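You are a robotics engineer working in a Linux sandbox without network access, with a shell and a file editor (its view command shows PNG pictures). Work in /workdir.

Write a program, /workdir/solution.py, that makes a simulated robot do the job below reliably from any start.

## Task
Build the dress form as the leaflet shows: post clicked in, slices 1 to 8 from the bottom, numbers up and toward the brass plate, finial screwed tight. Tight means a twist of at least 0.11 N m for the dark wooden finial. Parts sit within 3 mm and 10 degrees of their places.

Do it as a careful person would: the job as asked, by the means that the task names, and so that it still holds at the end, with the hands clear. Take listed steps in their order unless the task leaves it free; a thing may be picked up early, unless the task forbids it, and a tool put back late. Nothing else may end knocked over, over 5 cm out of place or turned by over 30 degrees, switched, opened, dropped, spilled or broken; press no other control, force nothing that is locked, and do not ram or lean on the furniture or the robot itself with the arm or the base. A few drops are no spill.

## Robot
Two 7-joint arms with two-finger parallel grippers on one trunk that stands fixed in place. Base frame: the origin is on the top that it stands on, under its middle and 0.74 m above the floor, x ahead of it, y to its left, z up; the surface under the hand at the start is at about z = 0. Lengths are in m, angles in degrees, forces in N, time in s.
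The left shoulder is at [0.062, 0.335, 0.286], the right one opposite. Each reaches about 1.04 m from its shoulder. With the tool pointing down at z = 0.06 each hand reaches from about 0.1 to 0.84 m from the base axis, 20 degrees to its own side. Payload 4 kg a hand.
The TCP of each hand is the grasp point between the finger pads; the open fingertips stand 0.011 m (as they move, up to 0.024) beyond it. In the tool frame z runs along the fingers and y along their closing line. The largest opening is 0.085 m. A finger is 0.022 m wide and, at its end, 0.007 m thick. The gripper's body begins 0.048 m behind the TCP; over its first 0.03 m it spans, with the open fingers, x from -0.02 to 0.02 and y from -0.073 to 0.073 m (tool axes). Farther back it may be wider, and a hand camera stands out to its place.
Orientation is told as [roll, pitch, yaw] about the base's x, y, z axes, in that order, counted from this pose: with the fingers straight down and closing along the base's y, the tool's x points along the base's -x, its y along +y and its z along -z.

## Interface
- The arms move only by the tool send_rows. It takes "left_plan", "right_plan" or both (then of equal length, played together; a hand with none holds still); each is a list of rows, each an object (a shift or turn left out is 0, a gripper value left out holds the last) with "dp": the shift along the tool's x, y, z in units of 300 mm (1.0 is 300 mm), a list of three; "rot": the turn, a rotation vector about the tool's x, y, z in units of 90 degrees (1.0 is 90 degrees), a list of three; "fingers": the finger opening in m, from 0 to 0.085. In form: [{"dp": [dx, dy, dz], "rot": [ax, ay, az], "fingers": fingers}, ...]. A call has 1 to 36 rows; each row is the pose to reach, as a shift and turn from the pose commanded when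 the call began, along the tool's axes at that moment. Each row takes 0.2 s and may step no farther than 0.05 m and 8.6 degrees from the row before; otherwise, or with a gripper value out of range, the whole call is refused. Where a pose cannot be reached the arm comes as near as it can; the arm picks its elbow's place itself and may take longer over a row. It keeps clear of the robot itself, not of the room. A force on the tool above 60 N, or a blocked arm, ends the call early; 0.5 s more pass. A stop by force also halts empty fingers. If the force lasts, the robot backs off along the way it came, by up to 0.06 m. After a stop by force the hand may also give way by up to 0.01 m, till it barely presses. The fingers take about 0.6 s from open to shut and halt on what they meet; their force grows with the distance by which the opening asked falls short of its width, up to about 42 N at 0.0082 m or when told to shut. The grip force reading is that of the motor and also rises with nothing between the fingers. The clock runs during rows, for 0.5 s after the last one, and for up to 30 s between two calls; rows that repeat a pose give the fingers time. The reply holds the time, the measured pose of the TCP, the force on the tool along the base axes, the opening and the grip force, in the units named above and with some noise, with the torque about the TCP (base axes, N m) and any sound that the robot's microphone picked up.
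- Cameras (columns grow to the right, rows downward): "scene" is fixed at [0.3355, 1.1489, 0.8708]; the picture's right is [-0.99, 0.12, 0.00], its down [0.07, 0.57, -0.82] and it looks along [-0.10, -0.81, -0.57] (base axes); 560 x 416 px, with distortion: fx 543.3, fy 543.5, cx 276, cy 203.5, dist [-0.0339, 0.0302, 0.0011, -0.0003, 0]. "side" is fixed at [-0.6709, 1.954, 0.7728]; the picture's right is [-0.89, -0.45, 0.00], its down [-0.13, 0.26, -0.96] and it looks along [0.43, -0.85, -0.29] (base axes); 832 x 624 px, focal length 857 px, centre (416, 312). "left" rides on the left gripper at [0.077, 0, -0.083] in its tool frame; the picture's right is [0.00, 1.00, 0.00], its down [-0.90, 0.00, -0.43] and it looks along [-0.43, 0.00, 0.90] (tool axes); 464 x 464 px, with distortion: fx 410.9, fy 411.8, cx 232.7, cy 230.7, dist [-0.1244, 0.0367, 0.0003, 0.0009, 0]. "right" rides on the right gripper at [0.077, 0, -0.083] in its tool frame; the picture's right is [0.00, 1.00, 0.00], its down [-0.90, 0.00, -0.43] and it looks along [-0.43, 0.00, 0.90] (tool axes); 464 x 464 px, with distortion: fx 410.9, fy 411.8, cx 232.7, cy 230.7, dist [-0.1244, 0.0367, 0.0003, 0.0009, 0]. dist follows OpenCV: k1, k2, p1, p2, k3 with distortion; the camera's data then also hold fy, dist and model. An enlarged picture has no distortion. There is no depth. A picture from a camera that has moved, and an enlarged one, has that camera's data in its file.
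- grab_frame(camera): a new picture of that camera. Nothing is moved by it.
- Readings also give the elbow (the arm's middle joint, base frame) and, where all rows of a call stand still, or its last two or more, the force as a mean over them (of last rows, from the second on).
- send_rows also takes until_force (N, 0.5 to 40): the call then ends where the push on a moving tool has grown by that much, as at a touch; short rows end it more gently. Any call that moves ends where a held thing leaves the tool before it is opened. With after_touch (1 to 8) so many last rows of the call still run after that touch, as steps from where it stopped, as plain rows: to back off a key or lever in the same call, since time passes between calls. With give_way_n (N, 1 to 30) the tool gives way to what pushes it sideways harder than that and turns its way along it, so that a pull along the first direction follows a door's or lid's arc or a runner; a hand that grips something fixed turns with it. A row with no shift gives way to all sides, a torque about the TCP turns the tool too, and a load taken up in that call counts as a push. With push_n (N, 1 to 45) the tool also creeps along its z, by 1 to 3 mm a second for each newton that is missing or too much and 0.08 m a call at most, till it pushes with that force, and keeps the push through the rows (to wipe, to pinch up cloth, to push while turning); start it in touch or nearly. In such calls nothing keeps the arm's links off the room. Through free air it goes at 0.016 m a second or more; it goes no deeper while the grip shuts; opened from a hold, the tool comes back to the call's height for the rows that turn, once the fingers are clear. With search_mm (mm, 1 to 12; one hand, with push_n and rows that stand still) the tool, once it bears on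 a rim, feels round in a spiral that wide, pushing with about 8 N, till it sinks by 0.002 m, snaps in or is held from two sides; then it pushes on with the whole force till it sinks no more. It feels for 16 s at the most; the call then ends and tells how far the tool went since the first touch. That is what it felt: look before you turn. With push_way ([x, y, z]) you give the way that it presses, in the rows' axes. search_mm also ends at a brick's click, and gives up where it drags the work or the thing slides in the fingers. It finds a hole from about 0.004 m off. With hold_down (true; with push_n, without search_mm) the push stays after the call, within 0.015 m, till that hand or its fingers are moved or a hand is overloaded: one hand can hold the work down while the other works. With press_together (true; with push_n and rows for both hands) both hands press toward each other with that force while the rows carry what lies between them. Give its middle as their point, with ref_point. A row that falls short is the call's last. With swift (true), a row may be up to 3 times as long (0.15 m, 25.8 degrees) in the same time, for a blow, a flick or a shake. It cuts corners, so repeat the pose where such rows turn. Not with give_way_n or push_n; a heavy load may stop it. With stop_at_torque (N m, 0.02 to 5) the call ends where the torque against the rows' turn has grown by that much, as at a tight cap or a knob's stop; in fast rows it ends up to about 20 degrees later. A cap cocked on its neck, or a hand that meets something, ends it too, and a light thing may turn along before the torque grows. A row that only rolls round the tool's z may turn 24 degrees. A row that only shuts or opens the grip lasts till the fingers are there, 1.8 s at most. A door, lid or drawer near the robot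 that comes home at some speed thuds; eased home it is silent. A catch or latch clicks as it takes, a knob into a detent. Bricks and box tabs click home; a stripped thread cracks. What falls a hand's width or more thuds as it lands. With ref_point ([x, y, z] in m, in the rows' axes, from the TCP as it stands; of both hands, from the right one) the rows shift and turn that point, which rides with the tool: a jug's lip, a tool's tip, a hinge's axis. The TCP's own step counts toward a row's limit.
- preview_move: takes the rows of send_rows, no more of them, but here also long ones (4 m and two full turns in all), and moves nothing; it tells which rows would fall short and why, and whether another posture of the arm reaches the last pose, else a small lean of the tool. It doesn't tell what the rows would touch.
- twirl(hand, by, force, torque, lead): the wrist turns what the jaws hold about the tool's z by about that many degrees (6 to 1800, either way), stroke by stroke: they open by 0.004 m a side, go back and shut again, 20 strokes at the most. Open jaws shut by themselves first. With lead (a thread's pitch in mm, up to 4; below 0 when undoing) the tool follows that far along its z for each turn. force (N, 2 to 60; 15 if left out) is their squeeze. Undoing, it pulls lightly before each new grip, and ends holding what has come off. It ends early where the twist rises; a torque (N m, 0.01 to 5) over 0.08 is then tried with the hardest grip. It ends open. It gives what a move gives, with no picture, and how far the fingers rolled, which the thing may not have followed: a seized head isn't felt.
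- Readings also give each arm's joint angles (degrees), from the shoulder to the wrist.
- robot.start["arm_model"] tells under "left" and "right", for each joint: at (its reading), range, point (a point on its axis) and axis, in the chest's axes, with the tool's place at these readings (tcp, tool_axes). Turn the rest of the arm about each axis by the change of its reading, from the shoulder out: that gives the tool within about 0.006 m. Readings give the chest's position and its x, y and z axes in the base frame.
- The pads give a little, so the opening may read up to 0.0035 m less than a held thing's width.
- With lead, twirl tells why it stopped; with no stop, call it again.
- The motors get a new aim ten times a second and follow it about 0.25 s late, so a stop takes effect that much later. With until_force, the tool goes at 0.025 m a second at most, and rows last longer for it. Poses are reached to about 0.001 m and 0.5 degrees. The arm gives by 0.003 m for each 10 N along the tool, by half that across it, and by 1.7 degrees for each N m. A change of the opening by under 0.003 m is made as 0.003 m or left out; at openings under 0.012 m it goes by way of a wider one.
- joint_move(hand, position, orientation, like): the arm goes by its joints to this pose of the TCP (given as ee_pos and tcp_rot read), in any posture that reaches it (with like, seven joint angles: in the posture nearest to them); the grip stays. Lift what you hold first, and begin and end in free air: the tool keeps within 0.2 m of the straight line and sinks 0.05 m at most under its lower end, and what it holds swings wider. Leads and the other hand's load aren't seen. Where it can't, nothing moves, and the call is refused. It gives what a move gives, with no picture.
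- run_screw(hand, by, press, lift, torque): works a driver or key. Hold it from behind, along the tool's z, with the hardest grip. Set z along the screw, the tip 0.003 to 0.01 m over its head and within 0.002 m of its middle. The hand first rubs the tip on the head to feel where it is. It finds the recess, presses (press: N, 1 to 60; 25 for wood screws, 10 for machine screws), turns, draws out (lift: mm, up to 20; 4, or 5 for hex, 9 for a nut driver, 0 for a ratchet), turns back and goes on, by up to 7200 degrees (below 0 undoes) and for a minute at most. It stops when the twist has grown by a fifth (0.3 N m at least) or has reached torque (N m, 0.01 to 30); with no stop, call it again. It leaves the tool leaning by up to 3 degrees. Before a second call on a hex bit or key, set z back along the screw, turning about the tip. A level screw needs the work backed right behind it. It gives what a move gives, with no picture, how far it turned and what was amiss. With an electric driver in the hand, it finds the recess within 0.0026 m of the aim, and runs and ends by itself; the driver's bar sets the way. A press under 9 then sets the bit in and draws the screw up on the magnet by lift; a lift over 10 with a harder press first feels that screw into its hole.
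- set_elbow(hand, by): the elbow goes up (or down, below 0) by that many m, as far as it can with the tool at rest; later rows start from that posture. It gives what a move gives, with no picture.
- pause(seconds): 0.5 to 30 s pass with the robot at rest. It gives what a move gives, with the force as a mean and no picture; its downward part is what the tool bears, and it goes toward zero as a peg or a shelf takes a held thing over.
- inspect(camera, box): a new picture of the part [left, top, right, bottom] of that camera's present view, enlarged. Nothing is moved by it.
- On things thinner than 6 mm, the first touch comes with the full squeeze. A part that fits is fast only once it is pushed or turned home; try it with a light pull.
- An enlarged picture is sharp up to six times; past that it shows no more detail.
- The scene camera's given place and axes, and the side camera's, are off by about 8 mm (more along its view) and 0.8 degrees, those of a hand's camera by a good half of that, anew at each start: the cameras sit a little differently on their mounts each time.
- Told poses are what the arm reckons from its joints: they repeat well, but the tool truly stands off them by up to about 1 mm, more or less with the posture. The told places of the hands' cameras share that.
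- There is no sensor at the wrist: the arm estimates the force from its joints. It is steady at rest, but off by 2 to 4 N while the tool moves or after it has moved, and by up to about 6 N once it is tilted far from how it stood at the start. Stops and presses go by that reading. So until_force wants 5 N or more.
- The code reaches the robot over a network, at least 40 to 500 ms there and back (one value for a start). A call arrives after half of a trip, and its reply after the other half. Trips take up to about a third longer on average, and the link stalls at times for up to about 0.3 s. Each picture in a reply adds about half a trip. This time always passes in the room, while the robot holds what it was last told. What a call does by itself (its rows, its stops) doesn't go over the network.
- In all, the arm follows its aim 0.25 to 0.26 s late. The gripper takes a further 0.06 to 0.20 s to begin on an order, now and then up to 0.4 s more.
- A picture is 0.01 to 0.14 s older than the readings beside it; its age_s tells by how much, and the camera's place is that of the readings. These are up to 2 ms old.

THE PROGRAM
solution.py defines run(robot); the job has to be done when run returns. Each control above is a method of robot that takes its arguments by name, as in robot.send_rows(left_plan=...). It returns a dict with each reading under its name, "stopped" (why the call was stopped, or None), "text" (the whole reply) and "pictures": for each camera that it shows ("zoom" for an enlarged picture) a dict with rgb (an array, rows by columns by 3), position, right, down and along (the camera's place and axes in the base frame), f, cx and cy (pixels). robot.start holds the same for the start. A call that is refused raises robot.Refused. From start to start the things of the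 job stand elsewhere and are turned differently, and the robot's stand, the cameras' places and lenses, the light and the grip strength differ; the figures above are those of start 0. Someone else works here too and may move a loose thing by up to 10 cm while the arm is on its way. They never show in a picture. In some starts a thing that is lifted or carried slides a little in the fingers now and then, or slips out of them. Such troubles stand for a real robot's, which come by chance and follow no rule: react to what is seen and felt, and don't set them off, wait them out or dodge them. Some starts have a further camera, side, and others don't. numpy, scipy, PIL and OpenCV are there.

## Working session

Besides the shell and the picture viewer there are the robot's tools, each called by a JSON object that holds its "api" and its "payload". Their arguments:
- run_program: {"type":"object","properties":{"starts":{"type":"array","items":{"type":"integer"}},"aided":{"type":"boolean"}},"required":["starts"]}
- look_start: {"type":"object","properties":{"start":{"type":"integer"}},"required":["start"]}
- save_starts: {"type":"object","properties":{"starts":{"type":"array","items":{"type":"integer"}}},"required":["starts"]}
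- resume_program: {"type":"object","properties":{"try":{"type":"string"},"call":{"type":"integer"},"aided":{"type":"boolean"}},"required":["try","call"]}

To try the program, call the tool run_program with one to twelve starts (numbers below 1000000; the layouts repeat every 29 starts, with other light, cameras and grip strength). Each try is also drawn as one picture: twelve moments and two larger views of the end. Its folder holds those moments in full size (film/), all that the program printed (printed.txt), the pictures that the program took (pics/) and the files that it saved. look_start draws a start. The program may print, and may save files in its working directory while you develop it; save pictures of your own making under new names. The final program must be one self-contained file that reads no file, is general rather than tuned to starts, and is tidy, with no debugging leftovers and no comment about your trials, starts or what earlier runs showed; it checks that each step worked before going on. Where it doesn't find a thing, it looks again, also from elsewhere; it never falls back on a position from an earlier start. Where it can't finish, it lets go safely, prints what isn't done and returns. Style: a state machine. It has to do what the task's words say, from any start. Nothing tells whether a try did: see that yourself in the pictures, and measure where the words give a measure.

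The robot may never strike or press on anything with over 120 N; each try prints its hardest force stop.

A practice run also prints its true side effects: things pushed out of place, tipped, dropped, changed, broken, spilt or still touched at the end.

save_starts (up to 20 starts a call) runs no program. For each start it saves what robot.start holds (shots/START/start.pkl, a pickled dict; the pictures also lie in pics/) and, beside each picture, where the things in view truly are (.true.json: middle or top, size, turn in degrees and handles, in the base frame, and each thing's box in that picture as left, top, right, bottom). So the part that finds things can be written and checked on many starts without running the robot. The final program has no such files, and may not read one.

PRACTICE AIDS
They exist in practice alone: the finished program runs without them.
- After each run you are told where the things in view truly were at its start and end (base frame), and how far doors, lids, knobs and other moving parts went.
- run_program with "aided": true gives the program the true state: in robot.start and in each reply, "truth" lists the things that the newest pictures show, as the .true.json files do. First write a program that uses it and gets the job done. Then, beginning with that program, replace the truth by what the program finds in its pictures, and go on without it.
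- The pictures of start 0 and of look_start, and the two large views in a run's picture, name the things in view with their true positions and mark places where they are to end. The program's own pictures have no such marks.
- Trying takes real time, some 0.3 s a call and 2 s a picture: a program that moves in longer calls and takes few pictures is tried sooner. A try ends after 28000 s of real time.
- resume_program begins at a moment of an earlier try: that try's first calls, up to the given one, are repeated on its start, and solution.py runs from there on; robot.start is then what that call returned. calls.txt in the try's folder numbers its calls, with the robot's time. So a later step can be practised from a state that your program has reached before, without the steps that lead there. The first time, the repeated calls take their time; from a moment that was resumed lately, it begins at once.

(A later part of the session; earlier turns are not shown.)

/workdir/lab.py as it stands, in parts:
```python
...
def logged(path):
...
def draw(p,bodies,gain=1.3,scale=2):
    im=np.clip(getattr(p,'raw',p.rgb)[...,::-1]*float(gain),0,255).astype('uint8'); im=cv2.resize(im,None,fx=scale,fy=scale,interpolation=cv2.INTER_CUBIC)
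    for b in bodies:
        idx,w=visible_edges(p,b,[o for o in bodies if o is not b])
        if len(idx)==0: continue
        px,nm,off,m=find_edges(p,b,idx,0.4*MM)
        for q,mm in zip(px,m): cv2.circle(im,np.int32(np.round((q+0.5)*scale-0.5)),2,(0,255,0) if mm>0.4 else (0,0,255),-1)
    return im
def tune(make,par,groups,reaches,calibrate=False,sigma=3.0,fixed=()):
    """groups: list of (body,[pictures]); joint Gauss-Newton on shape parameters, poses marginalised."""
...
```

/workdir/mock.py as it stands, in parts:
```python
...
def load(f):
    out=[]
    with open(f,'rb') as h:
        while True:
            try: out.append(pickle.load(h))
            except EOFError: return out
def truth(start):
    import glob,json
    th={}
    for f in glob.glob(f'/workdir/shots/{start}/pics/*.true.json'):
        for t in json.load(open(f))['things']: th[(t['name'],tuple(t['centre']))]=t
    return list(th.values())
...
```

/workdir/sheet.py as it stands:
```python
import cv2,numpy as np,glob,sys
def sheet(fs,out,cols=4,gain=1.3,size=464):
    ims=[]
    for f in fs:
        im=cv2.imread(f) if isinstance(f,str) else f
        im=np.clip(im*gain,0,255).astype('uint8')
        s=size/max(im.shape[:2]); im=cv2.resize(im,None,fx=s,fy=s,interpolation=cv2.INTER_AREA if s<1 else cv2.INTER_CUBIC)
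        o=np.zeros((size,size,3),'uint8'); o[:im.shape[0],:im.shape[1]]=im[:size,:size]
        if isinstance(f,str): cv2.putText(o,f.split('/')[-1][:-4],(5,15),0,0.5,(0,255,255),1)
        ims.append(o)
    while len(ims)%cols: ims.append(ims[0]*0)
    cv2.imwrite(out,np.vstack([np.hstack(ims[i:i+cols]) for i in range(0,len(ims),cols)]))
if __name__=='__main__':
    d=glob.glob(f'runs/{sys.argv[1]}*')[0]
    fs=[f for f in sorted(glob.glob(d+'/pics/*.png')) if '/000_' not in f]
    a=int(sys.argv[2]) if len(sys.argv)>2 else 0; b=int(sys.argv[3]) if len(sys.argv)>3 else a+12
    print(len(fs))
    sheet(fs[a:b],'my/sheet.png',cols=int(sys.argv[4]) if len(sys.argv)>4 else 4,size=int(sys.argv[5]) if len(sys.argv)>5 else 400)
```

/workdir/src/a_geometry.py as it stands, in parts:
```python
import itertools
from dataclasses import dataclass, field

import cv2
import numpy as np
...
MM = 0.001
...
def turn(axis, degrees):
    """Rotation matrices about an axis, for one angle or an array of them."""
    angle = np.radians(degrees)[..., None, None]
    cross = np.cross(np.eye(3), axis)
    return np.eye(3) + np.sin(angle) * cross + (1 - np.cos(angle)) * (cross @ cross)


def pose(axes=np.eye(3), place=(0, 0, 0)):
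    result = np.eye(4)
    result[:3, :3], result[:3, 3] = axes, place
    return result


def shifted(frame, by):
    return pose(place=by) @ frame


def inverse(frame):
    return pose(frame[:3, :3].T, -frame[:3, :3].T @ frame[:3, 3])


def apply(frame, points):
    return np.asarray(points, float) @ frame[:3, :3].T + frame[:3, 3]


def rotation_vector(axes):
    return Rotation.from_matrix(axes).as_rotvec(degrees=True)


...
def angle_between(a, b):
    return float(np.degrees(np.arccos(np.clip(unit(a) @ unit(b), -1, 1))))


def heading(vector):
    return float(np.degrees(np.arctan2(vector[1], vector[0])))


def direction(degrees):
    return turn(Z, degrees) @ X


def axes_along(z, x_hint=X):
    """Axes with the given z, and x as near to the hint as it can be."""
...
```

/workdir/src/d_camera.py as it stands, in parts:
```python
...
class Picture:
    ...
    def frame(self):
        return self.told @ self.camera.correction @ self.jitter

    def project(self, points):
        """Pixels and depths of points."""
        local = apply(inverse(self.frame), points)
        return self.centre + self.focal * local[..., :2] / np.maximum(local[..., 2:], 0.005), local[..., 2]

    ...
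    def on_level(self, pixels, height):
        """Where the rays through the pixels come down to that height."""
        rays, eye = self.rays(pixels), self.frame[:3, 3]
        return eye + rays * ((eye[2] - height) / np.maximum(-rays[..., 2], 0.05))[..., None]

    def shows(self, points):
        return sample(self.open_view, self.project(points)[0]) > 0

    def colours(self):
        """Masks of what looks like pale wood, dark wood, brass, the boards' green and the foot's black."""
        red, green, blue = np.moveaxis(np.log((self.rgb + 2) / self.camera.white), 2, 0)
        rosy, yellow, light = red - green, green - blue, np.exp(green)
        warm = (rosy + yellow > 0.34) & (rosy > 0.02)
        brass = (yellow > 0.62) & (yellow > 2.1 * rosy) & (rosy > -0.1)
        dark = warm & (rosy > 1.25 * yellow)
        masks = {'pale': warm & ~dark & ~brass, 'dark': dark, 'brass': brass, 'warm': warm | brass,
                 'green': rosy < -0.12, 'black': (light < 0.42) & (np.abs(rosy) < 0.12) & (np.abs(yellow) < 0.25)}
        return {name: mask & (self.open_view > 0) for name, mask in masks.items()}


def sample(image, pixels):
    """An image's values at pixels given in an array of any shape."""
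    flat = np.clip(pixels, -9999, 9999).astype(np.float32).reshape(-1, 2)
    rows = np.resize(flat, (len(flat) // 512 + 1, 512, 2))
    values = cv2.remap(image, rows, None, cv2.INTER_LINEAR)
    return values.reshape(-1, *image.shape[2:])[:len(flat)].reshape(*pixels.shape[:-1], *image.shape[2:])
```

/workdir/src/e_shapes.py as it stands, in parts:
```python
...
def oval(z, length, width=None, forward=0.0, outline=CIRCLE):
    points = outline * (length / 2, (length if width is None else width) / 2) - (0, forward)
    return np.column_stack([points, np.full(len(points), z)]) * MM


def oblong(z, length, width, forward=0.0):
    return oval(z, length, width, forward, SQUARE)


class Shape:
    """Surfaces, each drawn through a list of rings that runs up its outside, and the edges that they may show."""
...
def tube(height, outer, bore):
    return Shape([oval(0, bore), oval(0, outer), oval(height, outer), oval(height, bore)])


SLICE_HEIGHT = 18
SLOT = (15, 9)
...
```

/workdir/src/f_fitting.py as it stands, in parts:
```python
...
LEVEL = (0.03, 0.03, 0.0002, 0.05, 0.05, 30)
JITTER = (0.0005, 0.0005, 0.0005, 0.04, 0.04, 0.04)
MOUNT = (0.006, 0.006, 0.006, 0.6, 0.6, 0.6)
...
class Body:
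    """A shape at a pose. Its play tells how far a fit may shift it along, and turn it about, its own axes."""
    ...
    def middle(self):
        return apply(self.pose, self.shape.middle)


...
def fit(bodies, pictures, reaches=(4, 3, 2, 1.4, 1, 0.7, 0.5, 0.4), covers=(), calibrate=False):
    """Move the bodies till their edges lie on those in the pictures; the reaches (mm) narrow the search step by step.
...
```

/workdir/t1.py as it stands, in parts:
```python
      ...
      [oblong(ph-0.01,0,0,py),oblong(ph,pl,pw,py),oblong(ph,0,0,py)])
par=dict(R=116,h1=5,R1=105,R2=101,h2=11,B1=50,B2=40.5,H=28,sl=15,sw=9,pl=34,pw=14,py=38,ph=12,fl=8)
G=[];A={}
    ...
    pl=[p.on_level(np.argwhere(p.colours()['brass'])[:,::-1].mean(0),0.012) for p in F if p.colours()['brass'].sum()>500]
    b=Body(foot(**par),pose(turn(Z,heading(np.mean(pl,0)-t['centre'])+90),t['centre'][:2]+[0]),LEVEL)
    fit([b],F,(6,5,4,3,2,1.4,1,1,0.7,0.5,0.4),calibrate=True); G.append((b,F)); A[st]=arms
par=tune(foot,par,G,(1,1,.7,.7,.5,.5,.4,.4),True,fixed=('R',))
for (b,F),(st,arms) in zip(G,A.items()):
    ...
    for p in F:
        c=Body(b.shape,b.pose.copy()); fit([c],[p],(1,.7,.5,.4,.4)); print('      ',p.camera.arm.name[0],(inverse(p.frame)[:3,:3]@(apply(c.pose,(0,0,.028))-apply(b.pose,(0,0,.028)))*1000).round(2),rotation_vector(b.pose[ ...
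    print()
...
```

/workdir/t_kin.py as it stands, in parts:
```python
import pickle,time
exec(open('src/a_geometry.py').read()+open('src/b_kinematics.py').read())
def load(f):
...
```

```bash
cd /workdir && python3 - <<'EOF'
s=open('t1.py').read()
s=s.replace("fixed=('R',)","fixed=('R','H')").replace("h1=5,R1=105,R2=101,h2=11,B1=50,B2=40.5,H=28,sl=15,sw=9,pl=34,pw=14,py=38,ph=12,fl=8","h1=6,R1=104,R2=100,h2=11.5,B1=50,B2=39,H=28,sl=15,sw=9,pl=34,pw=14,py=37,ph=13,fl=7")
s=s.replace("+[0]),LEVEL)","+[0]),(0.03,0.03,1e-6,1e-3,1e-3,30))")
s=s.replace(",rotation_vector(b.pose[:3,:3].T@c.pose[:3,:3]).round(2),end","  ,end").replace("print('      ',p","print(p")
open('t1.py','w').write(s)
EOF
time python3 t1.py
```

```text
h1=7.31(0.03) R1=104.58(0.01) R2=99.52(0.02) h2=12.05(0.03) B1=50.77(0.02) B2=38.45(0.02) sl=14.81(0.03) sw=8.79(0.02) pl=33.92(0.03) pw=13.73(0.02) py=37.18(0.01) ph=13.15(0.04) fl=8.35(0.13) match [0.8  0.8  0.75 0.8  0.73 0.78]
1 [ 0.3286 -0.0301  0.    ] -99.65667039057142
    [  2.9825   1.5001 -13.0641] [-0.2775  0.0931  0.1725]
    [-1.8121 -0.924   2.4951] [-0.1173  0.2036 -0.051 ]
l [ 0.44  0.58 -0.19]l [-0.19  0.67  0.03]l [-0.27 -0.46 -0.37]l [-0.14 -0.59  0.02]l [ 0.18 -0.1  -0.12]r [-0.65  0.09 -0.36]r [-0.34  0.82  0.27]r [-0.25 -0.2  -0.5 ]r [ 0.29 -0.18  0.4 ]r [ 0.93 -0.33 -0.36]
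3 [ 0.3147 -0.2206  0.    ] -90.156782057587
    [-1.546  -3.0737 -7.6204] [-0.2584 -0.1628 -0.1298]
    [-3.6346 -5.6507 -6.8878] [-0.202   0.2309 -0.1262]
l [ 0.32  0.62 -0.3 ]l [-0.67  0.36  0.16]l [-0.47 -0.39 -0.43]l [ 0.76 -0.46  0.09]l [ 0.08 -0.04  0.02]r [-1.11 -0.65 -0.61]r [-0.3   0.36  0.16]r [-0.04  0.28 -0.01]r [0.9  0.31 0.04]r [ 0.44 -0.3  -0.24]
8 [0.2784 0.067  0.    ] 177.54221705659842
    [-4.7778  0.2067 -8.7522] [-0.529   0.2938  0.2224]
    [ 0.8432 -3.0367  1.7151] [-0.2267 -0.0179 -0.01  ]
l [ 0.24 -0.05 -0.12]l [0.2  0.05 0.27]l [-0.18 -0.17 -0.3 ]l [-0.24  0.12  0.05]r [-0.13  0.2  -0.19]r [0.06 0.11 0.29]r [-0.04 -0.24 -0.12]r [ 0.1  -0.11 -0.1 ]
9 [ 0.2907 -0.2133 -0.    ] -87.50664346766307
    [-3.8357 -4.116   4.8125] [0.0953 0.3979 0.4279]
    [-2.7849  1.2341  1.6409] [ 0.3827  0.3785 -0.168 ]
l [-0.1   0.01 -0.16]l [-0.16 -0.07 -0.36]l [ 0.25 -0.16 -0.09]l [ 0.18  0.47 -0.23]l [-0.24 -0.23  0.36]r [-0.22 -0.61  0.26]r [-0.1  -0.28 -0.61]r [0.33 0.49 0.1 ]r [-0.    0.42 -0.34]
16 [ 0.3534 -0.1318  0.    ] 145.13025654537788
    [-0.3805 -1.1344 -8.6191] [-0.1296  0.2159 -0.1349]
    [-2.7384 -1.8299 -7.6044] [-0.0998 -0.4246 -0.3182]
l [ 0.77  0.85 -0.32]l [-0.5   0.84  0.14]l [-0.86 -0.46 -0.42]l [-0.   -0.66  0.01]l [ 0.73 -0.46 -0.19]r [-0.02  0.01  0.16]r [-1.1   0.59  0.43]r [0.63 0.7  0.4 ]r [ 0.51 -0.35  0.38]r [ 0.46 -1.25 -0.6 ]
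17 [ 0.3253 -0.0281  0.    ] -85.53007199328272
    [-2.3535 -2.039   9.9542] [-0.3729  0.2118  0.1436]
    [-1.513   1.4564 -3.3565] [-0.3468  0.0874  0.7657]
l [-0.11  0.17  0.  ]l [-0.08 -0.2  -0.  ]l [ 0.42 -0.04 -0.23]l [-0.27  0.09  0.01]r [ 0.46 -0.15 -0.  ]r [-0.04 -0.08 -0.21]r [-0.22 -0.02  0.01]r [-0.14  0.25 -0.09]
real	0m26.889s
user	0m52.867s
sys	0m0.263s
```

```bash
cd /workdir && cat > t2.py <<'EOF'
from lab import *
cal=pickle.load(open('my/cal.pkl','rb'))
D={}
for st in cal:
    start,arms,P=logged(f'runs/008_start{st}')
    for h,a in arms.items(): a.camera.correction=cal[st][h]
    D[st]=(start,P)
def sl(a0,b0,f0,a1,b1,f1,hl,hw): return Shape([oblong(0,hl,hw),oval(0,a0,b0,f0),oval(18,a1,b1,f1),oblong(18,hl,hw)])
cuts=[(80,52,0),(90,58,0),(80,52,0),(62,44,0),(66,46,0),(78,56,2),(82,54,3),(92,44,0),(40,34,0)]
ims=[]
for n in range(1,9):
    par=dict(zip('a0 b0 f0 a1 b1 f1 hl hw'.split(),cuts[n-1]+cuts[n]+(15,9)))
    G=[]
    for st,(start,P) in D.items():
        p=[p for p in P if isinstance(p.tag,dict) and f'slice {n}' in p.tag['name']]
        if not p or p[0].tag['tilt']>1: continue
        p=p[0]; t=p.tag; m=p.colours()['warm'].astype('uint8'); k,lab=cv2.connectedComponents(m); 
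        c=p.project(np.array(t['centre']))[0]; l=np.bincount(lab[int(c[1])-60:int(c[1])+60,int(c[0])-60:int(c[0])+60].ravel())[1:].argmax()+1
        m=lab==l; f=ndimage.binary_fill_holes(m); w=p.on_level(np.argwhere(f)[:,::-1],t['centre'][2]+.009); cen=w.mean(0)
        ax=np.linalg.svd(w-cen,full_matrices=False)[2][0]
        dk=p.on_level(np.argwhere(ndimage.binary_erosion(f,iterations=5)&(p.rgb[...,0]<0.55*np.median(p.rgb[f][:,0])))[:,::-1],t['centre'][2]+.009).mean(0)
        best=None
        for a in (0,180):
            b=Body(sl(**par),pose(turn(Z,heading(ax)+a),cen-(0,0,.018)),(0.03,0.03,1e-5,.05,.05,30))
            side=apply(inverse(b.pose),dk)[1]-apply(inverse(b.pose),cen)[1]
            fit([b],[p]); 
            q=apply(b.pose,[[x,y,.018] for x in np.linspace(-.003,.003,7) for y in np.linspace(-.014,-.007,8)])
            s=sample(p.rgb,p.project(q)[0])[:,0].mean()
            if best is None or s<best[0]: best=(s,b)
        b=best[1]; G.append((b,[p]+[q for q in P if q.tag=='survey' and q.shows(b.middle[None])[0]]))
    print(n,end=' '); par=tune(sl,par,G,(2,2,1.5,1,1,.7,.5,.4,.4))
    ims.append(draw(G[0][1][0],[G[0][0]]))
sheet(ims,'my/sheet.png',4,1,450)
EOF
time python3 t2.py
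```

```text
1 a0=80.00(3.00) b0=52.00(3.00) f0=0.00(3.00) a1=90.00(3.00) b1=58.00(3.00) f1=0.00(3.00) hl=15.00(3.00) hw=9.00(3.00) match []Traceback (most recent call last):
  File "/workdir/t2.py", line 32, in <module>
    ims.append(draw(G[0][1][0],[G[0][0]]))
                    ~^^^
IndexError: list index out of range

real	0m1.111s
user	0m0.800s
sys	0m0.493s
```

```bash
cd /workdir && python3 -c "
import mock
for t in mock.truth(16): print(t)
"
```

```text
{'name': 'dress form foot', 'centre': [0.353, -0.132, 0.014], 'size': [0.116, 0.116, 0.028], 'yaw': 145.0, 'tilt': 0, 'foot_top_z': [0.0, 0.028]}
{'name': 'long dark sleeve', 'centre': [0.45, 0.03, 0.026], 'size': [0.03, 0.03, 0.036], 'yaw': 90.0, 'tilt': 0, 'foot_top_z': [0.008, 0.044], 'box': [46, 147, 91, 189]}
{'name': 'dress form slice', 'centre': [0.22, -0.429, 0.016], 'size': [0.09, 0.058, 0.018], 'yaw': -171.0, 'tilt': 9, 'foot_top_z': [-0.001, 0.033]}
{'name': 'dress form slice', 'centre': [0.359, 0.207, 0.017], 'size': [0.09, 0.058, 0.018], 'yaw': -23.0, 'tilt': 0, 'foot_top_z': [0.008, 0.026], 'box': [224, 9, 300, 111]}
{'name': 'dress form slice', 'centre': [0.233, 0.066, 0.017], 'size': [0.08, 0.052, 0.018], 'yaw': -62.0, 'tilt': 0, 'foot_top_z': [0.008, 0.026]}
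{'name': 'dress form slice', 'centre': [0.395, -0.266, 0.017], 'size': [0.066, 0.046, 0.018], 'yaw': 50.0, 'tilt': 0, 'foot_top_z': [0.008, 0.026]}
{'name': 'dress form slice', 'centre': [0.237, 0.171, 0.017], 'size': [0.078, 0.056, 0.018], 'yaw': -32.0, 'tilt': 0, 'foot_top_z': [0.008, 0.026]}
{'name': 'dress form slice', 'centre': [0.368, -0.382, 0.017], 'size': [0.082, 0.056, 0.018], 'yaw': 167.0, 'tilt': 0, 'foot_top_z': [0.008, 0.026]}
{'name': 'dress form slice', 'centre': [0.359, 0.032, 0.017], 'size': [0.092, 0.054, 0.018], 'yaw': -86.0, 'tilt': 0, 'foot_top_z': [0.008, 0.026], 'box': [7, 29, 112, 97]}
{'name': 'dress form slice', 'centre': [0.288, -0.302, 0.017], 'size': [0.092, 0.044, 0.018], 'yaw': 177.0, 'tilt': 0, 'foot_top_z': [0.008, 0.026]}
{'name': 'short pale neck', 'centre': [0.497, -0.435, 0.014], 'size': [0.028, 0.028, 0.018], 'yaw': 108.0, 'tilt': 25, 'foot_top_z': [-0.002, 0.03]}
{'name': 'brass neck disc', 'centre': [0.466, -0.368, 0.012], 'size': [0.032, 0.03, 0.008], 'yaw': 18.0, 'tilt': 0, 'foot_top_z': [0.008, 0.016]}
{'name': 'flat metal post', 'centre': [0.493, 0.091, 0.015], 'size': [0.03, 0.03, 0.239], 'yaw': 76.0, 'tilt': 95, 'foot_top_z': [-0.01, 0.04], 'box': [15, 169, 256, 229]}
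{'name': 'dark wooden finial', 'centre': [0.499, -0.231, 0.016], 'size': [0.028, 0.028, 0.034], 'yaw': -2.0, 'tilt': 147, 'foot_top_z': [-0.008, 0.041]}
{'name': 'dress form leaflet', 'centre': [0.623, -0.13, 0.133], 'size': [0.42, 0.193, 0.265], 'yaw': -90.0, 'tilt': 0, 'foot_top_z': [0.0, 0.265], 'box': [-10, 231, 154, 474]}
{'name': 'post board', 'centre': [0.358, 0.095, 0.016], 'size': [0.26, 0.26, 0.031], 'yaw': -90.0, 'tilt': 0, 'foot_top_z': [0.0, 0.031], 'box': [-10, -13, 286, 199]}
```

```bash
cd /workdir && cat >> lab.py <<'EOF'
def true_name(t,T):
    n=t['name']
    if 'slice' in n:
        key=(round(t['size'][0]*1000),round(t['size'][1]*1000))
        foot=[x for x in T if 'foot' in x['name']][0]
        if key==(90,58): return 'slice 2' if t['centre'][1]>foot['centre'][1] else 'slice 1'
        return 'slice %d'%{(80,52):3,(66,46):4,(78,56):5,(82,56):6,(92,54):7,(92,44):8}[key]
    for w in ('foot','sleeve','neck disc','neck','metal post','finial','leaflet'):
        if w in n: return {'neck disc':'disc','metal post':'post'}.get(w,w)
    return n
EOF
sed -i "s/f'slice {n}' in p.tag\['name'\]/f'slice {n}'==true_name(p.tag,start['truth'])/" t2.py; time python3 t2.py
```

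```text
1 a0=75.11(3.00) b0=47.73(3.00) f0=-0.84(3.00) a1=90.50(0.06) b1=58.58(0.04) f1=-0.93(0.03) hl=15.43(0.07) hw=9.07(0.05) match [0.92 0.91 0.91 0.91]
2 a0=89.71(0.05) b0=56.85(0.04) f0=-0.85(0.02) a1=80.44(0.05) b1=53.38(0.03) f1=-0.82(0.02) hl=14.97(0.05) hw=8.67(0.04) match [0.85 0.82 0.82 0.8  0.84 0.83]
3 a0=79.81(0.05) b0=51.96(0.04) f0=-1.09(0.03) a1=62.21(0.06) b1=43.20(0.05) f1=-0.14(0.03) hl=15.02(0.06) hw=9.02(0.05) match [0.9  0.9  0.89 0.88 0.81 0.88]
4 a0=56.89(0.19) b0=41.01(0.10) f0=-0.20(0.05) a1=66.47(0.04) b1=46.70(0.04) f1=1.64(0.03) hl=15.04(0.05) hw=8.88(0.04) match [0.9  0.92 0.89 0.91 0.9  0.92]
5 a0=47.64(0.43) b0=22.84(0.17) f0=-9.65(0.09) a1=78.49(0.06) b1=56.50(0.04) f1=3.98(0.03) hl=15.42(0.08) hw=8.83(0.06) match [0.86 0.88 0.88 0.9 ]
6 a0=72.47(0.24) b0=47.16(0.23) f0=0.16(0.11) a1=82.62(0.05) b1=54.71(0.03) f1=3.16(0.03) hl=15.48(0.05) hw=8.83(0.05) match [0.94 0.92 0.93 0.93 0.94 0.95]
7 a0=79.40(0.13) b0=50.84(0.13) f0=4.72(0.06) a1=92.55(0.05) b1=44.57(0.03) f1=0.02(0.02) hl=14.93(0.05) hw=9.00(0.04) match [0.91 0.89 0.87 0.9  0.92 0.89]
8 a0=91.40(0.11) b0=43.79(0.09) f0=0.14(0.07) a1=43.96(0.13) b1=34.95(0.14) f1=0.14(0.09) hl=15.52(0.11) hw=9.12(0.12) match [0.89 0.86]
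real	0m9.746s
user	0m9.517s
sys	0m0.552s
```

```bash
cd /workdir && python3 - <<'EOF'
import mock,numpy as np
for st in range(29):
    T=mock.truth(st)
    L=[t for t in T if 'leaflet' in t['name']]; B=[t for t in T if 'board' in t['name']]; F=[t for t in T if 'foot' in t['name']]; P=[t for t in T if 'metal' in t['name']]
    print(st,'foot',F[0]['centre'][:2],F[0]['yaw'],'leaf',L[0]['centre'][:2],L[0]['yaw'],'boards',[(b['centre'][:2],b['yaw']) for b in B],'post',P[0]['centre'],P[0]['yaw'],P[0]['tilt'])
EOF
```

```text
0 foot [0.239, -0.011] -92.0 leaf [0.619, -0.076] -87.0 boards [([0.358, -0.255], -90.0)] post [0.438, 0.09, 0.017] -90.0 94
1 foot [0.329, -0.03] -100.0 leaf [0.623, -0.03] -90.0 boards [([0.358, -0.255], -90.0)] post [0.465, 0.176, 0.018] 0.0 93
2 foot [0.299, -0.129] -88.0 leaf [0.613, -0.126] -90.0 boards [([0.358, 0.095], -90.0)] post [0.509, 0.235, 0.011] 87.0 92
3 foot [0.315, -0.22] -90.0 leaf [0.626, -0.263] -91.0 boards [([0.358, -0.455], -90.0)] post [0.473, 0.006, 0.017] 0.0 94
4 foot [0.322, -0.234] -66.0 leaf [0.618, -0.251] -90.0 boards [([0.358, -0.455], -90.0)] post [0.458, 0.133, 0.015] -59.0 90
5 foot [0.235, 0.016] 15.0 leaf [0.628, 0.009] -90.0 boards [([0.358, -0.205], -90.0)] post [0.447, 0.361, 0.015] 162.0 90
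6 foot [0.291, -0.233] -77.0 leaf [0.623, -0.23] -90.0 boards [([0.358, -0.005], -90.0)] post [0.469, 0.09, 0.015] 69.0 90
7 foot [0.307, -0.132] -97.0 leaf [0.623, -0.13] -90.0 boards [([0.358, 0.095], -90.0)] post [0.448, 0.214, 0.015] 98.0 90
8 foot [0.278, 0.067] 178.0 leaf [0.629, 0.09] -90.0 boards [([0.358, -0.155], -90.0)] post [0.509, 0.451, 0.01] 10.0 93
9 foot [0.29, -0.213] -88.0 leaf [0.62, -0.225] -87.0 boards [([0.369, -0.465], -90.0)] post [0.467, 0.131, 0.015] 92.0 93
10 foot [0.25, -0.008] -1.0 leaf [0.627, -0.086] -91.0 boards [([0.354, -0.257], -88.0)] post [0.439, 0.189, 0.019] 117.0 92
11 foot [0.308, -0.034] -180.0 leaf [0.623, -0.03] -90.0 boards [([0.362, -0.279], -88.0)] post [0.466, 0.18, 0.015] -144.0 90Traceback (most recent call last):
  File "<stdin>", line 5, in <module>
IndexError: list index out of range
```

```bash
cd /workdir && python3 - <<'EOF'
s=open('src/e_shapes.py').read()
s=s[:s.index('SLICE_HEIGHT = 18')]+'''SLOT = (15.2, 9.0)
BODY_CUTS = [(80, 52, -1), (90.2, 58, -1), (80.2, 52.8, -1), (62, 43, 0), (66.3, 46.4, 1.6), (78.3, 56.2, 4),
             (82.3, 54.4, 3.1), (92.2, 44.3, 0), (44, 35, 0)]
SHAPES = {
    'foot': Shape([oval(0, 0), oval(0, 116), oval(7.3, 116), oval(7.3, 104.6), oval(12, 99.5), oval(12, 50.8),
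                   oval(28, 38.5), oblong(28, 14.8, 8.8), oblong(8, 14.8, 8.8), oval(8, 0)],
                  [oblong(13, 0, 0, 37.2), oblong(13.1, 34, 13.8, 37.2), oblong(13.1, 0, 0, 37.2)]),
    'post': Shape([oval(0, 0), oblong(0, 14, 8), oblong(20, 14, 8), oval(20, 30), oval(24, 30), oblong(24, 14, 8),
                   oblong(216, 14, 8), oval(222, 6), oval(239, 6), oval(239, 0)]),
    'sleeve': tube(36, 30, 17.5),
    **{f'slice {number}': Shape([oblong(0, *SLOT), oval(0, *below), oval(18, *above), oblong(18, *SLOT)])
       for number, (below, above) in enumerate(zip(BODY_CUTS, BODY_CUTS[1:]), 1)},
    'neck': tube(18, 28, 17.5),
    'disc': tube(8, 31, 6.8),
    'finial': Shape([oval(0, 6), oval(0, 18), oval(12, 18), oval(17, 28), oval(28, 28), oval(34, 10), oval(34, 0),
                     oval(14, 0), oval(14, 6)]),
    'holder': Shape([oval(0, 0), oblong(0, 52, 48), oblong(23, 52, 48), oblong(23, 15.5, 9.5), oblong(3, 15.5, 9.5),
                     oval(3, 0)]),
}
'''
open('src/e_shapes.py','w').write(s)
EOF
cat > src/g_finding.py <<'EOF'


# --------------------------------------------------------------------------------------------------------------
# Recognising the parts
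# --------------------------------------------------------------------------------------------------------------

def silhouette(picture, body, scale=1.0, size=None, offset=(0, 0)):
    """The body's filled outline in the picture, or in a scaled and shifted copy of that size."""
    rings = np.int32(16 * (picture.project(apply(body.pose, body.shape.rings))[0] * scale + offset).clip(-999, 999))
    mask = np.zeros(size or picture.open_view.shape, np.uint8)
    for pair in zip(rings, rings[1:]):
        cv2.fillConvexPoly(mask, cv2.convexHull(np.vstack(pair)), 1, shift=4)
    return mask


def sphere_axes(count):
    heights = np.linspace(1, -1, count)
    ways = np.sqrt(1 - heights ** 2)[:, None] * direction(137.5 * np.arange(count)) + heights[:, None] * Z
    return np.array([axes_along(way) for way in ways])


def filled(mask):
    return ndimage.binary_fill_holes(mask).astype(np.float32)


class Sighting:
    """A coarse copy of a picture's coloured patches about a spot, to try outlines against."""

    def __init__(self, picture, spot, colour):
        self.picture = picture
        pixel, depth = picture.project(spot)
        self.scale = depth / picture.focal / (1.2 * MM)
        patches = cv2.GaussianBlur(filled(picture.colours()[colour]), (0, 0), 0.4 / self.scale)
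        self.offset = 64 - pixel * self.scale
        warp = np.column_stack([self.scale * np.eye(2), self.offset])
        self.patches = cv2.warpAffine(patches, warp, (129, 129))

    def best_place(self, body):
        """How well the body's outline can cover a patch, and the ray to its middle when it does."""
        pixel = self.picture.project(body.middle)[0]
        half = min(int(np.linalg.norm(body.shape.half[[0, 2]]) / (1.2 * MM)) + 5, 52)
        inside = silhouette(self.picture, body, self.scale, (2 * half + 1,) * 2, half - pixel * self.scale)
        kernel = 1.8 * inside - 0.8 * cv2.dilate(inside, np.ones((7, 7)))
        window = self.patches[52 - half:77 + half, 52 - half:77 + half]
        scores = cv2.matchTemplate(window, kernel.astype(np.float32), cv2.TM_CCORR) / max(inside.sum(), 1)
        _, score, _, corner = cv2.minMaxLoc(scores)
        return score, self.picture.rays((np.array(corner) + 52 - self.offset) / self.scale)


def resting(shape, axes, spot, floor):
    """A body with these axes whose middle is over the spot and whose lowest point is at the floor's height."""
    lowest = ((shape.rings - shape.middle) @ axes[2]).min()
    return Body(shape, pose(axes, np.append(spot[:2], floor - lowest) - axes @ shape.middle))


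def guesses(shape, attitudes, spot, sightings):
    """The shape in each attitude, placed where it covers the patches best; the best first."""
    rated = []
    for axes in attitudes:
        body = resting(shape, axes, spot, 0.004)
        scores, rays = zip(*(sighting.best_place(body) for sighting in sightings))
        across = [np.eye(3) - np.outer(ray, ray) for ray in rays] + [0.03 * np.eye(3)]
        anchors = [sighting.picture.frame[:3, 3] for sighting in sightings] + [body.middle]
        middle = np.linalg.solve(sum(across), sum(a @ anchor for a, anchor in zip(across, anchors)))
        body.pose = shifted(body.pose, middle - body.middle)
        rated.append((np.mean(scores), body))
    return sorted(rated, key=lambda entry: -entry[0])
EOF
cat > t3.py <<'EOF'
from lab import *
import time
cal=pickle.load(open('my/cal.pkl','rb'))
D={}
for st in cal:
    start,arms,P=logged(f'runs/008_start{st}')
    for h,a in arms.items(): a.camera.correction=cal[st][h]
    D[st]=(start,P)
mk={'sleeve':(lambda h,d,b:tube(h,d,b),dict(h=36,d=30,b=17.5)),'neck':(lambda h,d,b:tube(h,d,b),dict(h=18,d=28,b=17.5)),'disc':(lambda h,d,b:tube(h,d,b),dict(h=8,d=31,b=6.8)),
'finial':(lambda b,s,h1,h2,h3,d,t,H,d2:Shape([oval(0,b),oval(0,s),oval(h1,s),oval(h2,d),oval(h3,d2),oval(H,t),oval(H,0),oval(14,0),oval(14,b)]),dict(b=6,s=18,h1=12,h2=17,h3=28,d=28,t=10,H=34,d2=28))}
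ims=[]
for name,(make,par) in mk.items():
    G=[]
    for st,(start,P) in D.items():
        ps=[p for p in P if isinstance(p.tag,dict) and name==true_name(p.tag,start['truth'])]
        if len(ps)<2: continue
        t=ps[0].tag; spot=np.array(t['centre'])+(0.003,-0.003,0); t0=time.time()
        g=guesses(SHAPES[name],sphere_axes(120),spot,[Sighting(p,spot,'warm') for p in ps]); t1=time.time()
        for s,b in g[:5]: fit([b],ps)
        s,b=max(g[:5],key=lambda e:e[1].match)
        print(name,st,'%.2f %.2f'%(t1-t0,time.time()-t1),[(round(float(s),2),round(float(b.match),2)) for s,b in g[:5]],((b.middle-t['centre'])*1000).round(1),round(angle_between(b.pose[:3,2],Z)),t['tilt'])
        G.append((b,ps))
    tune(make,par,G,(1,1,.7,.5,.4,.4))
    ims+=[draw(p,[b]) for b,ps in G[:3] for p in ps]
sheet(ims,'my/sheet.png',6,1,300)
EOF
python3 t3.py
```

```text
sleeve 1 0.15 0.11 [(0.53, 0.89), (0.52, 0.89), (0.51, 0.89), (0.51, 0.88), (0.51, 0.75)] [ 0.1 -0.4  0.4] 90 90
sleeve 3 0.14 0.11 [(0.83, 0.42), (0.83, 0.42), (0.81, 0.9), (0.8, 0.34), (0.8, 0.29)] [-0.1 -0.1  0.5] 161 19
sleeve 8 0.14 0.11 [(0.94, 0.9), (0.94, 0.9), (0.85, 0.9), (0.85, 0.9), (0.82, 0.9)] [-0.4 -0.   1.1] 180 0
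sleeve 9 0.14 0.12 [(0.57, 0.9), (0.57, 0.9), (0.52, 0.9), (0.51, 0.9), (0.5, 0.41)] [0.2 0.3 1. ] 0 0
sleeve 16 0.14 0.12 [(0.43, 0.22), (0.43, 0.21), (0.41, 0.27), (0.39, 0.26), (0.39, 0.18)] [ -4.4 -11.3  24.3] 12 0
sleeve 17 0.13 0.13 [(0.9, 0.59), (0.88, 0.92), (0.88, 0.92), (0.88, 0.59), (0.87, 0.92)] [ 0.2 -0.8  1.2] 53 53
h=36.41(0.13) d=30.10(0.10) b=17.57(0.07) match [0.9  0.9  0.9  0.9  0.27 0.93]
neck 1 0.12 0.12 [(0.92, 0.91), (0.92, 0.91), (0.9, 0.91), (0.89, 0.91), (0.86, 0.31)] [1.3 0.3 1.2] 0 0
neck 3 0.12 0.12 [(0.88, 0.92), (0.88, 0.7), (0.87, 0.66), (0.87, 0.55), (0.87, 0.55)] [ 0.2 -0.9  0.9] 20 20
neck 8 0.12 0.12 [(0.93, 0.88), (0.93, 0.88), (0.92, 0.89), (0.9, 0.89), (0.87, 0.88)] [-0.   0.4  1.6] 0 0
neck 9 0.11 0.12 [(0.93, 0.92), (0.93, 0.92), (0.91, 0.92), (0.89, 0.92), (0.87, 0.92)] [ 0.2 -0.8  1.8] 0 0
neck 16 0.12 0.12 [(0.9, 0.9), (0.89, 0.9), (0.89, 0.9), (0.89, 0.39), (0.89, 0.9)] [ 2.1 -0.5  0.9] 155 25
neck 17 0.11 0.12 [(0.91, 0.47), (0.91, 0.46), (0.9, 0.92), (0.9, 0.47), (0.89, 0.41)] [-0.6  0.1  0.6] 21 22
h=18.20(0.12) d=28.21(0.09) b=17.56(0.06) match [0.9  0.92 0.89 0.92 0.9  0.92]
disc 1 0.12 0.12 [(0.93, 0.94), (0.93, 0.94), (0.92, 0.94), (0.92, 0.94), (0.92, 0.94)] [0.  0.9 7.1] 1 0
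disc 3 0.13 0.13 [(0.93, 0.92), (0.92, 0.92), (0.92, 0.92), (0.92, 0.91), (0.92, 0.92)] [ 0.1 -1.8  6.4] 22 23
disc 8 0.13 0.13 [(0.93, 0.92), (0.92, 0.92), (0.92, 0.93), (0.92, 0.93), (0.92, 0.92)] [-1.2  1.1  6. ] 158 23
disc 9 0.12 0.11 [(0.94, 0.93), (0.94, 0.93), (0.94, 0.92), (0.94, 0.93), (0.94, 0.93)] [ 0.2 -2.8  7.6] 1 0
disc 16 0.12 0.11 [(0.94, 0.91), (0.94, 0.91), (0.94, 0.92), (0.94, 0.92), (0.93, 0.91)] [ 2.  -0.3  7.5] 1 0
disc 17 0.12 0.11 [(0.93, 0.93), (0.93, 0.93), (0.93, 0.93), (0.92, 0.55), (0.92, 0.93)] [-0.4  1.3  6.3] 157 24
h=8.00(0.10) d=32.04(0.10) b=7.20(0.06) match [0.95 0.94 0.93 0.62 0.68 0.95]
finial 3 0.15 0.20 [(0.79, 0.54), (0.79, 0.79), (0.77, 0.79), (0.77, 0.43), (0.77, 0.41)] [ 0.5 -0.3 -0.9] 94 94
finial 8 0.14 0.19 [(0.88, 0.77), (0.85, 0.77), (0.85, 0.72), (0.84, 0.77), (0.83, 0.77)] [ 0.7  0.2 -0.5] 94 94
finial 9 0.14 0.19 [(0.89, 0.79), (0.84, 0.79), (0.84, 0.8), (0.83, 0.57), (0.83, 0.8)] [ 1.  -0.3 -0.4] 94 94
finial 16 0.14 0.22 [(0.85, 0.83), (0.84, 0.49), (0.84, 0.83), (0.84, 0.45), (0.83, 0.46)] [ 1.2  2.  -1. ] 149 147
finial 17 0.14 0.19 [(0.81, 0.73), (0.79, 0.73), (0.78, 0.74), (0.78, 0.73), (0.78, 0.51)] [-0.7 -0.5 -0.2] 94 94
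b=6.59(0.16) s=18.00(0.08) h1=12.07(0.07) h2=16.39(0.08) h3=28.41(0.11) d=28.05(0.12) t=7.70(0.47) H=34.25(0.15) d2=27.38(0.13) match [0.81 0.82 0.83 0.83 0.78]
```

```bash
cd /workdir && sed -i "s/tube(36, 30, 17.5)/tube(36.2, 30.1, 17.6)/; s/tube(18, 28, 17.5)/tube(18.1, 28.2, 17.6)/; s/tube(8, 31, 6.8)/tube(8, 32.1, 7.2)/; s/oval(0, 6), oval(0, 18), oval(12, 18), oval(17, 28), oval(28, 28), oval(34, 10), oval(34, 0),/oval(0, 6.6), oval(0, 18), oval(12, 18), oval(16.4, 28), oval(28.4, 27.4), oval(34.2, 8),/; s/ oval(14, 0), oval(14, 6)\])/ oval(34.2, 0), oval(14, 0), oval(14, 6.6)])/" src/e_shapes.py && cat > t4.py <<'EOF'
from lab import *
cal=pickle.load(open('my/cal.pkl','rb'))
im=np.full((900,1500,3),255,'uint8')
col={'sleeve':(0,0,160),'finial':(200,0,200),'neck':(0,140,255),'slice':(0,200,200),'disc':(255,120,0),'foot':(0,0,0),'bg':(0,160,0)}
for st in cal:
    start,arms,P=logged(f'runs/008_start{st}')
    for h,a in arms.items():
        a.camera.correction=cal[st][h]
        px=np.vstack([p.rgb[:250].reshape(-1,3) for p in P if p.tag=='survey' and p.camera is a.camera])
        lg=np.log(px+2); ch=np.median(lg-lg[:,1:2],axis=0); a.camera.white=np.exp(ch+np.median(lg[:,1])); print(st,h,a.camera.white)
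    for p in P:
        if p.tag=='survey': continue
        t=p.tag if isinstance(p.tag,dict) else [t for t in start['truth'] if 'foot' in t['name']][0]
        n=true_name(t,start['truth']).split()[0]
        if n=='post': continue
        c,d=p.project(np.array(t['centre'])); v,u=np.mgrid[:464,:464]; r=np.hypot(u-c[0],v-c[1])*d/p.focal
        lg=np.log((p.rgb+2)/p.camera.white)
        for nm,m in ((n,(r>.0095)&(r<(0.012 if n!='slice' else 0.02))),('bg',r>{'foot':.062,'slice':.05}.get(n,.026))):
            q=lg[m&(p.open_view>0)]; q=q[np.random.randint(len(q),size=250)]
            for a,b,l in zip(q[:,0]-q[:,1],q[:,1]-q[:,2],q[:,1]):
                cv2.circle(im,(int(250+a*600),int(750-b*500)),1,col[nm],-1)
                cv2.circle(im,(int(1050+a*600),int(250-l*200)),1,col[nm],-1)
for a in np.arange(-.4,.71,.1): cv2.line(im,(int(250+a*600),0),(int(250+a*600),900),(200,200,200)); cv2.putText(im,'%.1f'%a,(int(240+a*600),890),0,.5,(0,0,0)); cv2.putText(im,'%.1f'%a,(int(1040+a*600),890),0,.5,(0,0,0))
for b in np.arange(-.2,1.5,.1): cv2.line(im,(0,int(750-b*500)),(720,int(750-b*500)),(200,200,200)); cv2.putText(im,'%.1f'%b,(0,int(750-b*500)),0,.5,(0,0,0))
for b in np.arange(-3,1.1,.5): cv2.putText(im,'%.1f'%b,(760,int(250-b*200)),0,.5,(0,0,0))
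cv2.imwrite('my/sheet.png',im)
EOF
python3 t4.py
```

```text
1 left [187.6457 185.6683 180.677 ]
1 right [163.1283 159.6122 153.9209]
3 left [160.0798 149.222  138.2967]
3 right [162.7374 158.2818 147.1784]
8 left [119.924  114.4279 103.7145]
8 right [146.6153 145.183  132.6274]
9 left [155.1289 150.8968 142.3414]
9 right [132.0284 131.5845 123.0472]
16 left [160.7549 161.1143 156.5789]
16 right [132.0995 122.7403 113.4172]
17 left [150.0201 138.7774 127.9412]
17 right [114.1733 109.4407 103.4961]
```

View /workdir/my/sheet.png

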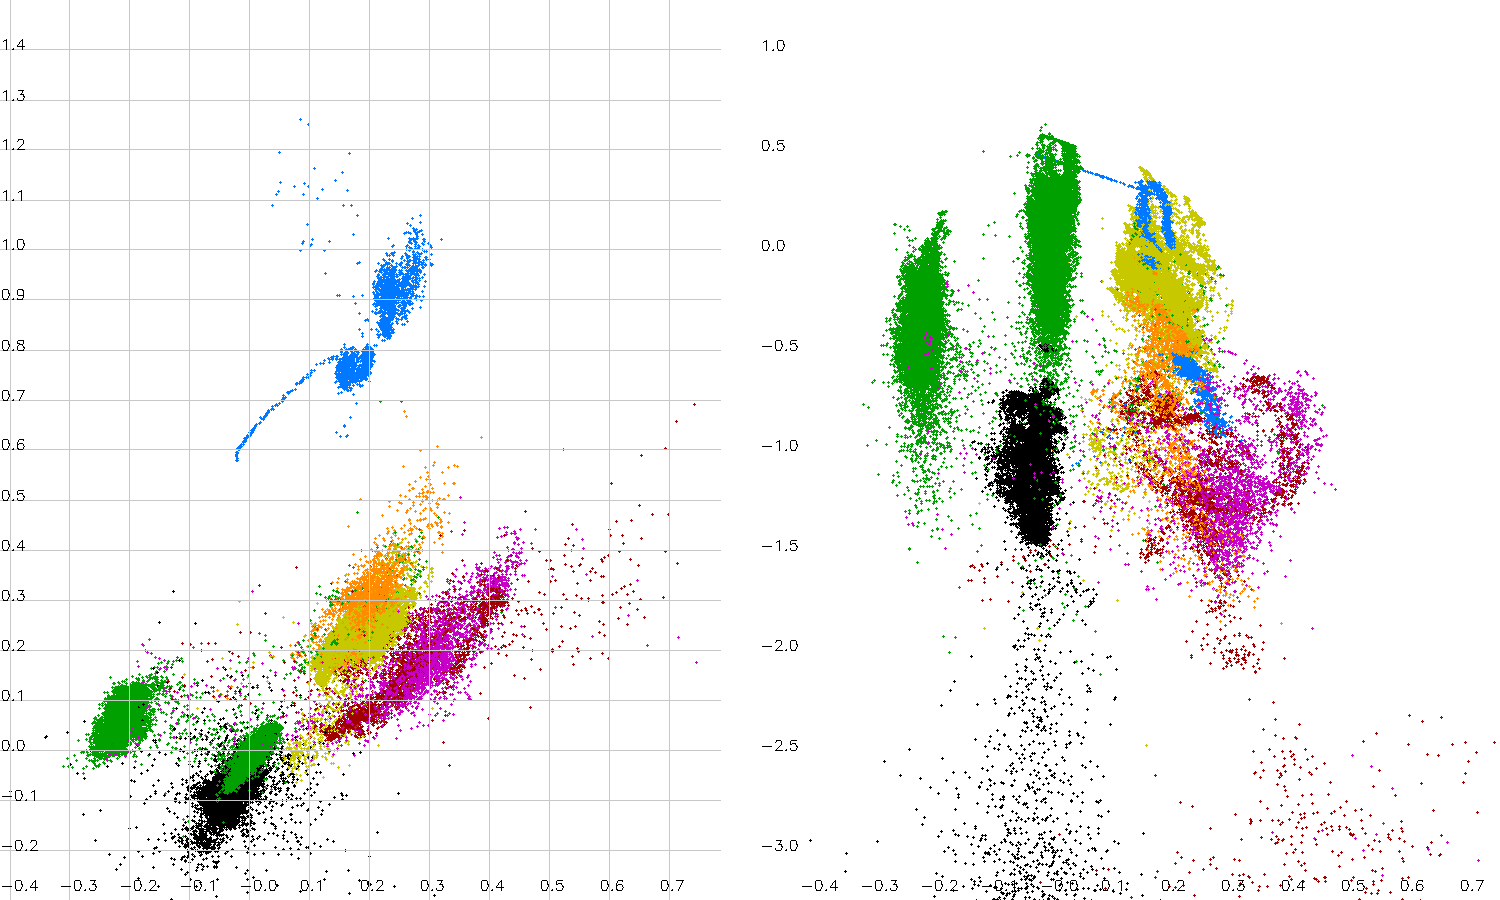

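```bash
cd /workdir && python3 - <<'EOF'
s=open('src/d_camera.py').read()
a=s.index("    def colours(self):"); b=s.index("def sample(")
s=s[:a]+'''    @cached_property
    def colours(self):
        """Masks by colour: wood or brass, each of these alone, the boards' green and the foot's black."""
        red, green, blue = np.moveaxis(np.log((self.rgb + 2) / self.camera.white), 2, 0)
        rosy, yellow = red - green, green - blue
        warm = (rosy > 0.085) | ((yellow > 0.18) & (rosy > -0.06))
        brass, dark = warm & (yellow > 0.25 + 1.5 * np.maximum(rosy, 0.1)), warm & (yellow < rosy - 0.04)
        masks = {'warm': warm, 'brass': brass, 'dark': dark, 'pale': warm & ~brass & ~dark, 'green': rosy < -0.13,
                 'black': (green < -0.6) & ~warm & (rosy > -0.13)}
        return {name: mask & (self.open_view > 0) for name, mask in masks.items()}


'''+s[b:]
open('src/d_camera.py','w').write(s)
s=open('src/a_geometry.py').read().replace("from dataclasses import dataclass, field\n","from dataclasses import dataclass, field\nfrom functools import cached_property\n");open('src/a_geometry.py','w').write(s)
s=open('src/g_finding.py').read().replace("colours()","colours");open('src/g_finding.py','w').write(s)
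s=open('src/f_fitting.py').read().replace("JITTER = (0.0005, 0.0005, 0.0005,","JITTER = (0.0005, 0.0005, 0.001,");open('src/f_fitting.py','w').write(s)
open('lab.py','a').write('''
def data008():
    cal=pickle.load(open('/workdir/my/cal.pkl','rb')); D={}
    for st in cal:
        start,arms,P=logged(f'/workdir/runs/008_start{st}')
        for h,a in arms.items():
            a.camera.correction=cal[st][h]
            lg=np.log(np.vstack([p.rgb[:250].reshape(-1,3) for p in P if p.tag=='survey' and p.camera is a.camera])+2)
            a.camera.white=np.exp(np.median(lg-lg[:,1:2],axis=0)+np.median(lg[:,1]))
        for p in P: p.name=true_name(p.tag,start['truth']) if isinstance(p.tag,dict) else p.tag
        D[st]=(start,P)
    return D
''')
EOF
cat > t5.py <<'EOF'
from lab import *
D=data008(); out=[]
xs=np.arange(-5,5.01,.25); ys=np.arange(-4.5,-22.5,-.25)
grid=np.stack([*np.meshgrid(xs,ys),np.full((len(ys),len(xs)),18)],-1)*MM
for n in range(1,9):
    acc=[]
    for st,(start,P) in D.items():
        for p in P:
            if p.name!=f'slice {n}': continue
            spot=np.array(p.tag['centre']); g=guesses(SHAPES[p.name],turn(Z,np.arange(0,360,15)),spot,[Sighting(p,spot,'warm')])
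            for s,b in g[:6]: fit([b],[p])
            def ink(b):
                v=sample(p.rgb[...,0].copy(),p.project(apply(b.pose,grid))[0]); w=np.percentile(v,80); return np.clip((w-v)/w/0.6,0,1)
            s,b=max(g[:6],key=lambda e:e[1].match*(.1+ink(e[1]).mean())); acc.append(ink(b))
            if b.match<.8: print(n,st,b.match)
    out.append(np.vstack(acc+[np.median(acc,0)]))
    m=np.median(acc,0); r=np.argwhere(m[4:]>.5); print(n,xs[r[:,1].min()],xs[r[:,1].max()],ys[4+r[:,0].min()],ys[4+r[:,0].max()])
cv2.imwrite('my/sheet.png',cv2.resize(255-255*np.hstack(out),None,fx=1.5,fy=1.5))
rows=[]
for o in out:
    m=o[-len(ys):,:40]; rows.append(cv2.resize(m,(10,18),interpolation=cv2.INTER_AREA))
for i in range(18): print(' '.join(''.join('#' if v>.5 else '.' for v in r[i]) for r in rows))
EOF
python3 t5.py
```

```text
1 -2.25 1.75 -6.25 -18.75
2 3 0.7847162898176758
2 9 0.7690576473910438
2 -3.0 3.25 -6.25 -19.0
3 8 0.7805628313869873
3 9 0.7788062621736184
3 16 0.7819869116315841
3 -3.25 3.25 -6.25 -18.75
4 -3.5 3.25 -6.25 -19.0
5 9 0.7939048425973804
5 -5.0 5.0 -5.5 -18.5
6 -3.25 3.25 -6.5 -18.75
7 -3.0 3.0 -6.25 -18.75
8 -2.25 5.0 -6.0 -22.25
.......... .......... .......... .......... ########## .......... .......... ..........
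.......... .......... .......... .......... ########## .......... .......... ..........
....###... ...####... ...####... ....####.. ########## ...####... ..######.. ...####...
...####... ..######.. ..######.. ...#####.. ########## ..######.. ..######.. ...####...
...####... ..###.###. ..######.. ...#####.. ########## ..###.##.. .....###.. ...####...
....###... ..###.###. ..##..##.. ...#####.. ########## ..##..##.. .....###.. ...####...
....###... ..##..##.. .....###.. ...#####.. ########## ..##...... .....##... ...####...
....###... .....###.. ....####.. ..##.###.. ..######## ..######.. ....###... ...#.##...
....###... .....###.. .....###.. ..##.###.. ...#..##.. ..######.. ....###... ...####...
....###... ....###... ......##.. ..##.###.. ......##.. ..###.##.. ...###.... ...####...
....###... ...###.... ..##..##.. ..######.. .......#.. ..##..##.. ...###.... ..........
....###... ..####.... ..##..##.. .########. .......#.. ..###.##.. ...###.... ..........
....###... ..######.. ..######.. ..######.. ...#..##.. ..######.. ...###.... ..........
....###... ..######.. ..######.. .....###.. ....###... ...#####.. ...##..... ..........
.....#.... ..######.. ....##.... ......##.. .......... ....##.... ...##..... ..........
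.......... .......... .......... .......... .......... .......... .......... ..........
.......... .......... .......... .......... .......... .......... .......... ..........
.......... .......... .......... .......... .......... .......... .......... ...###....[ WARN:0@7.008] global loadsave.cpp:1063 imwrite_ Unsupported depth image for selected encoder is fallbacked to CV_8U.
```

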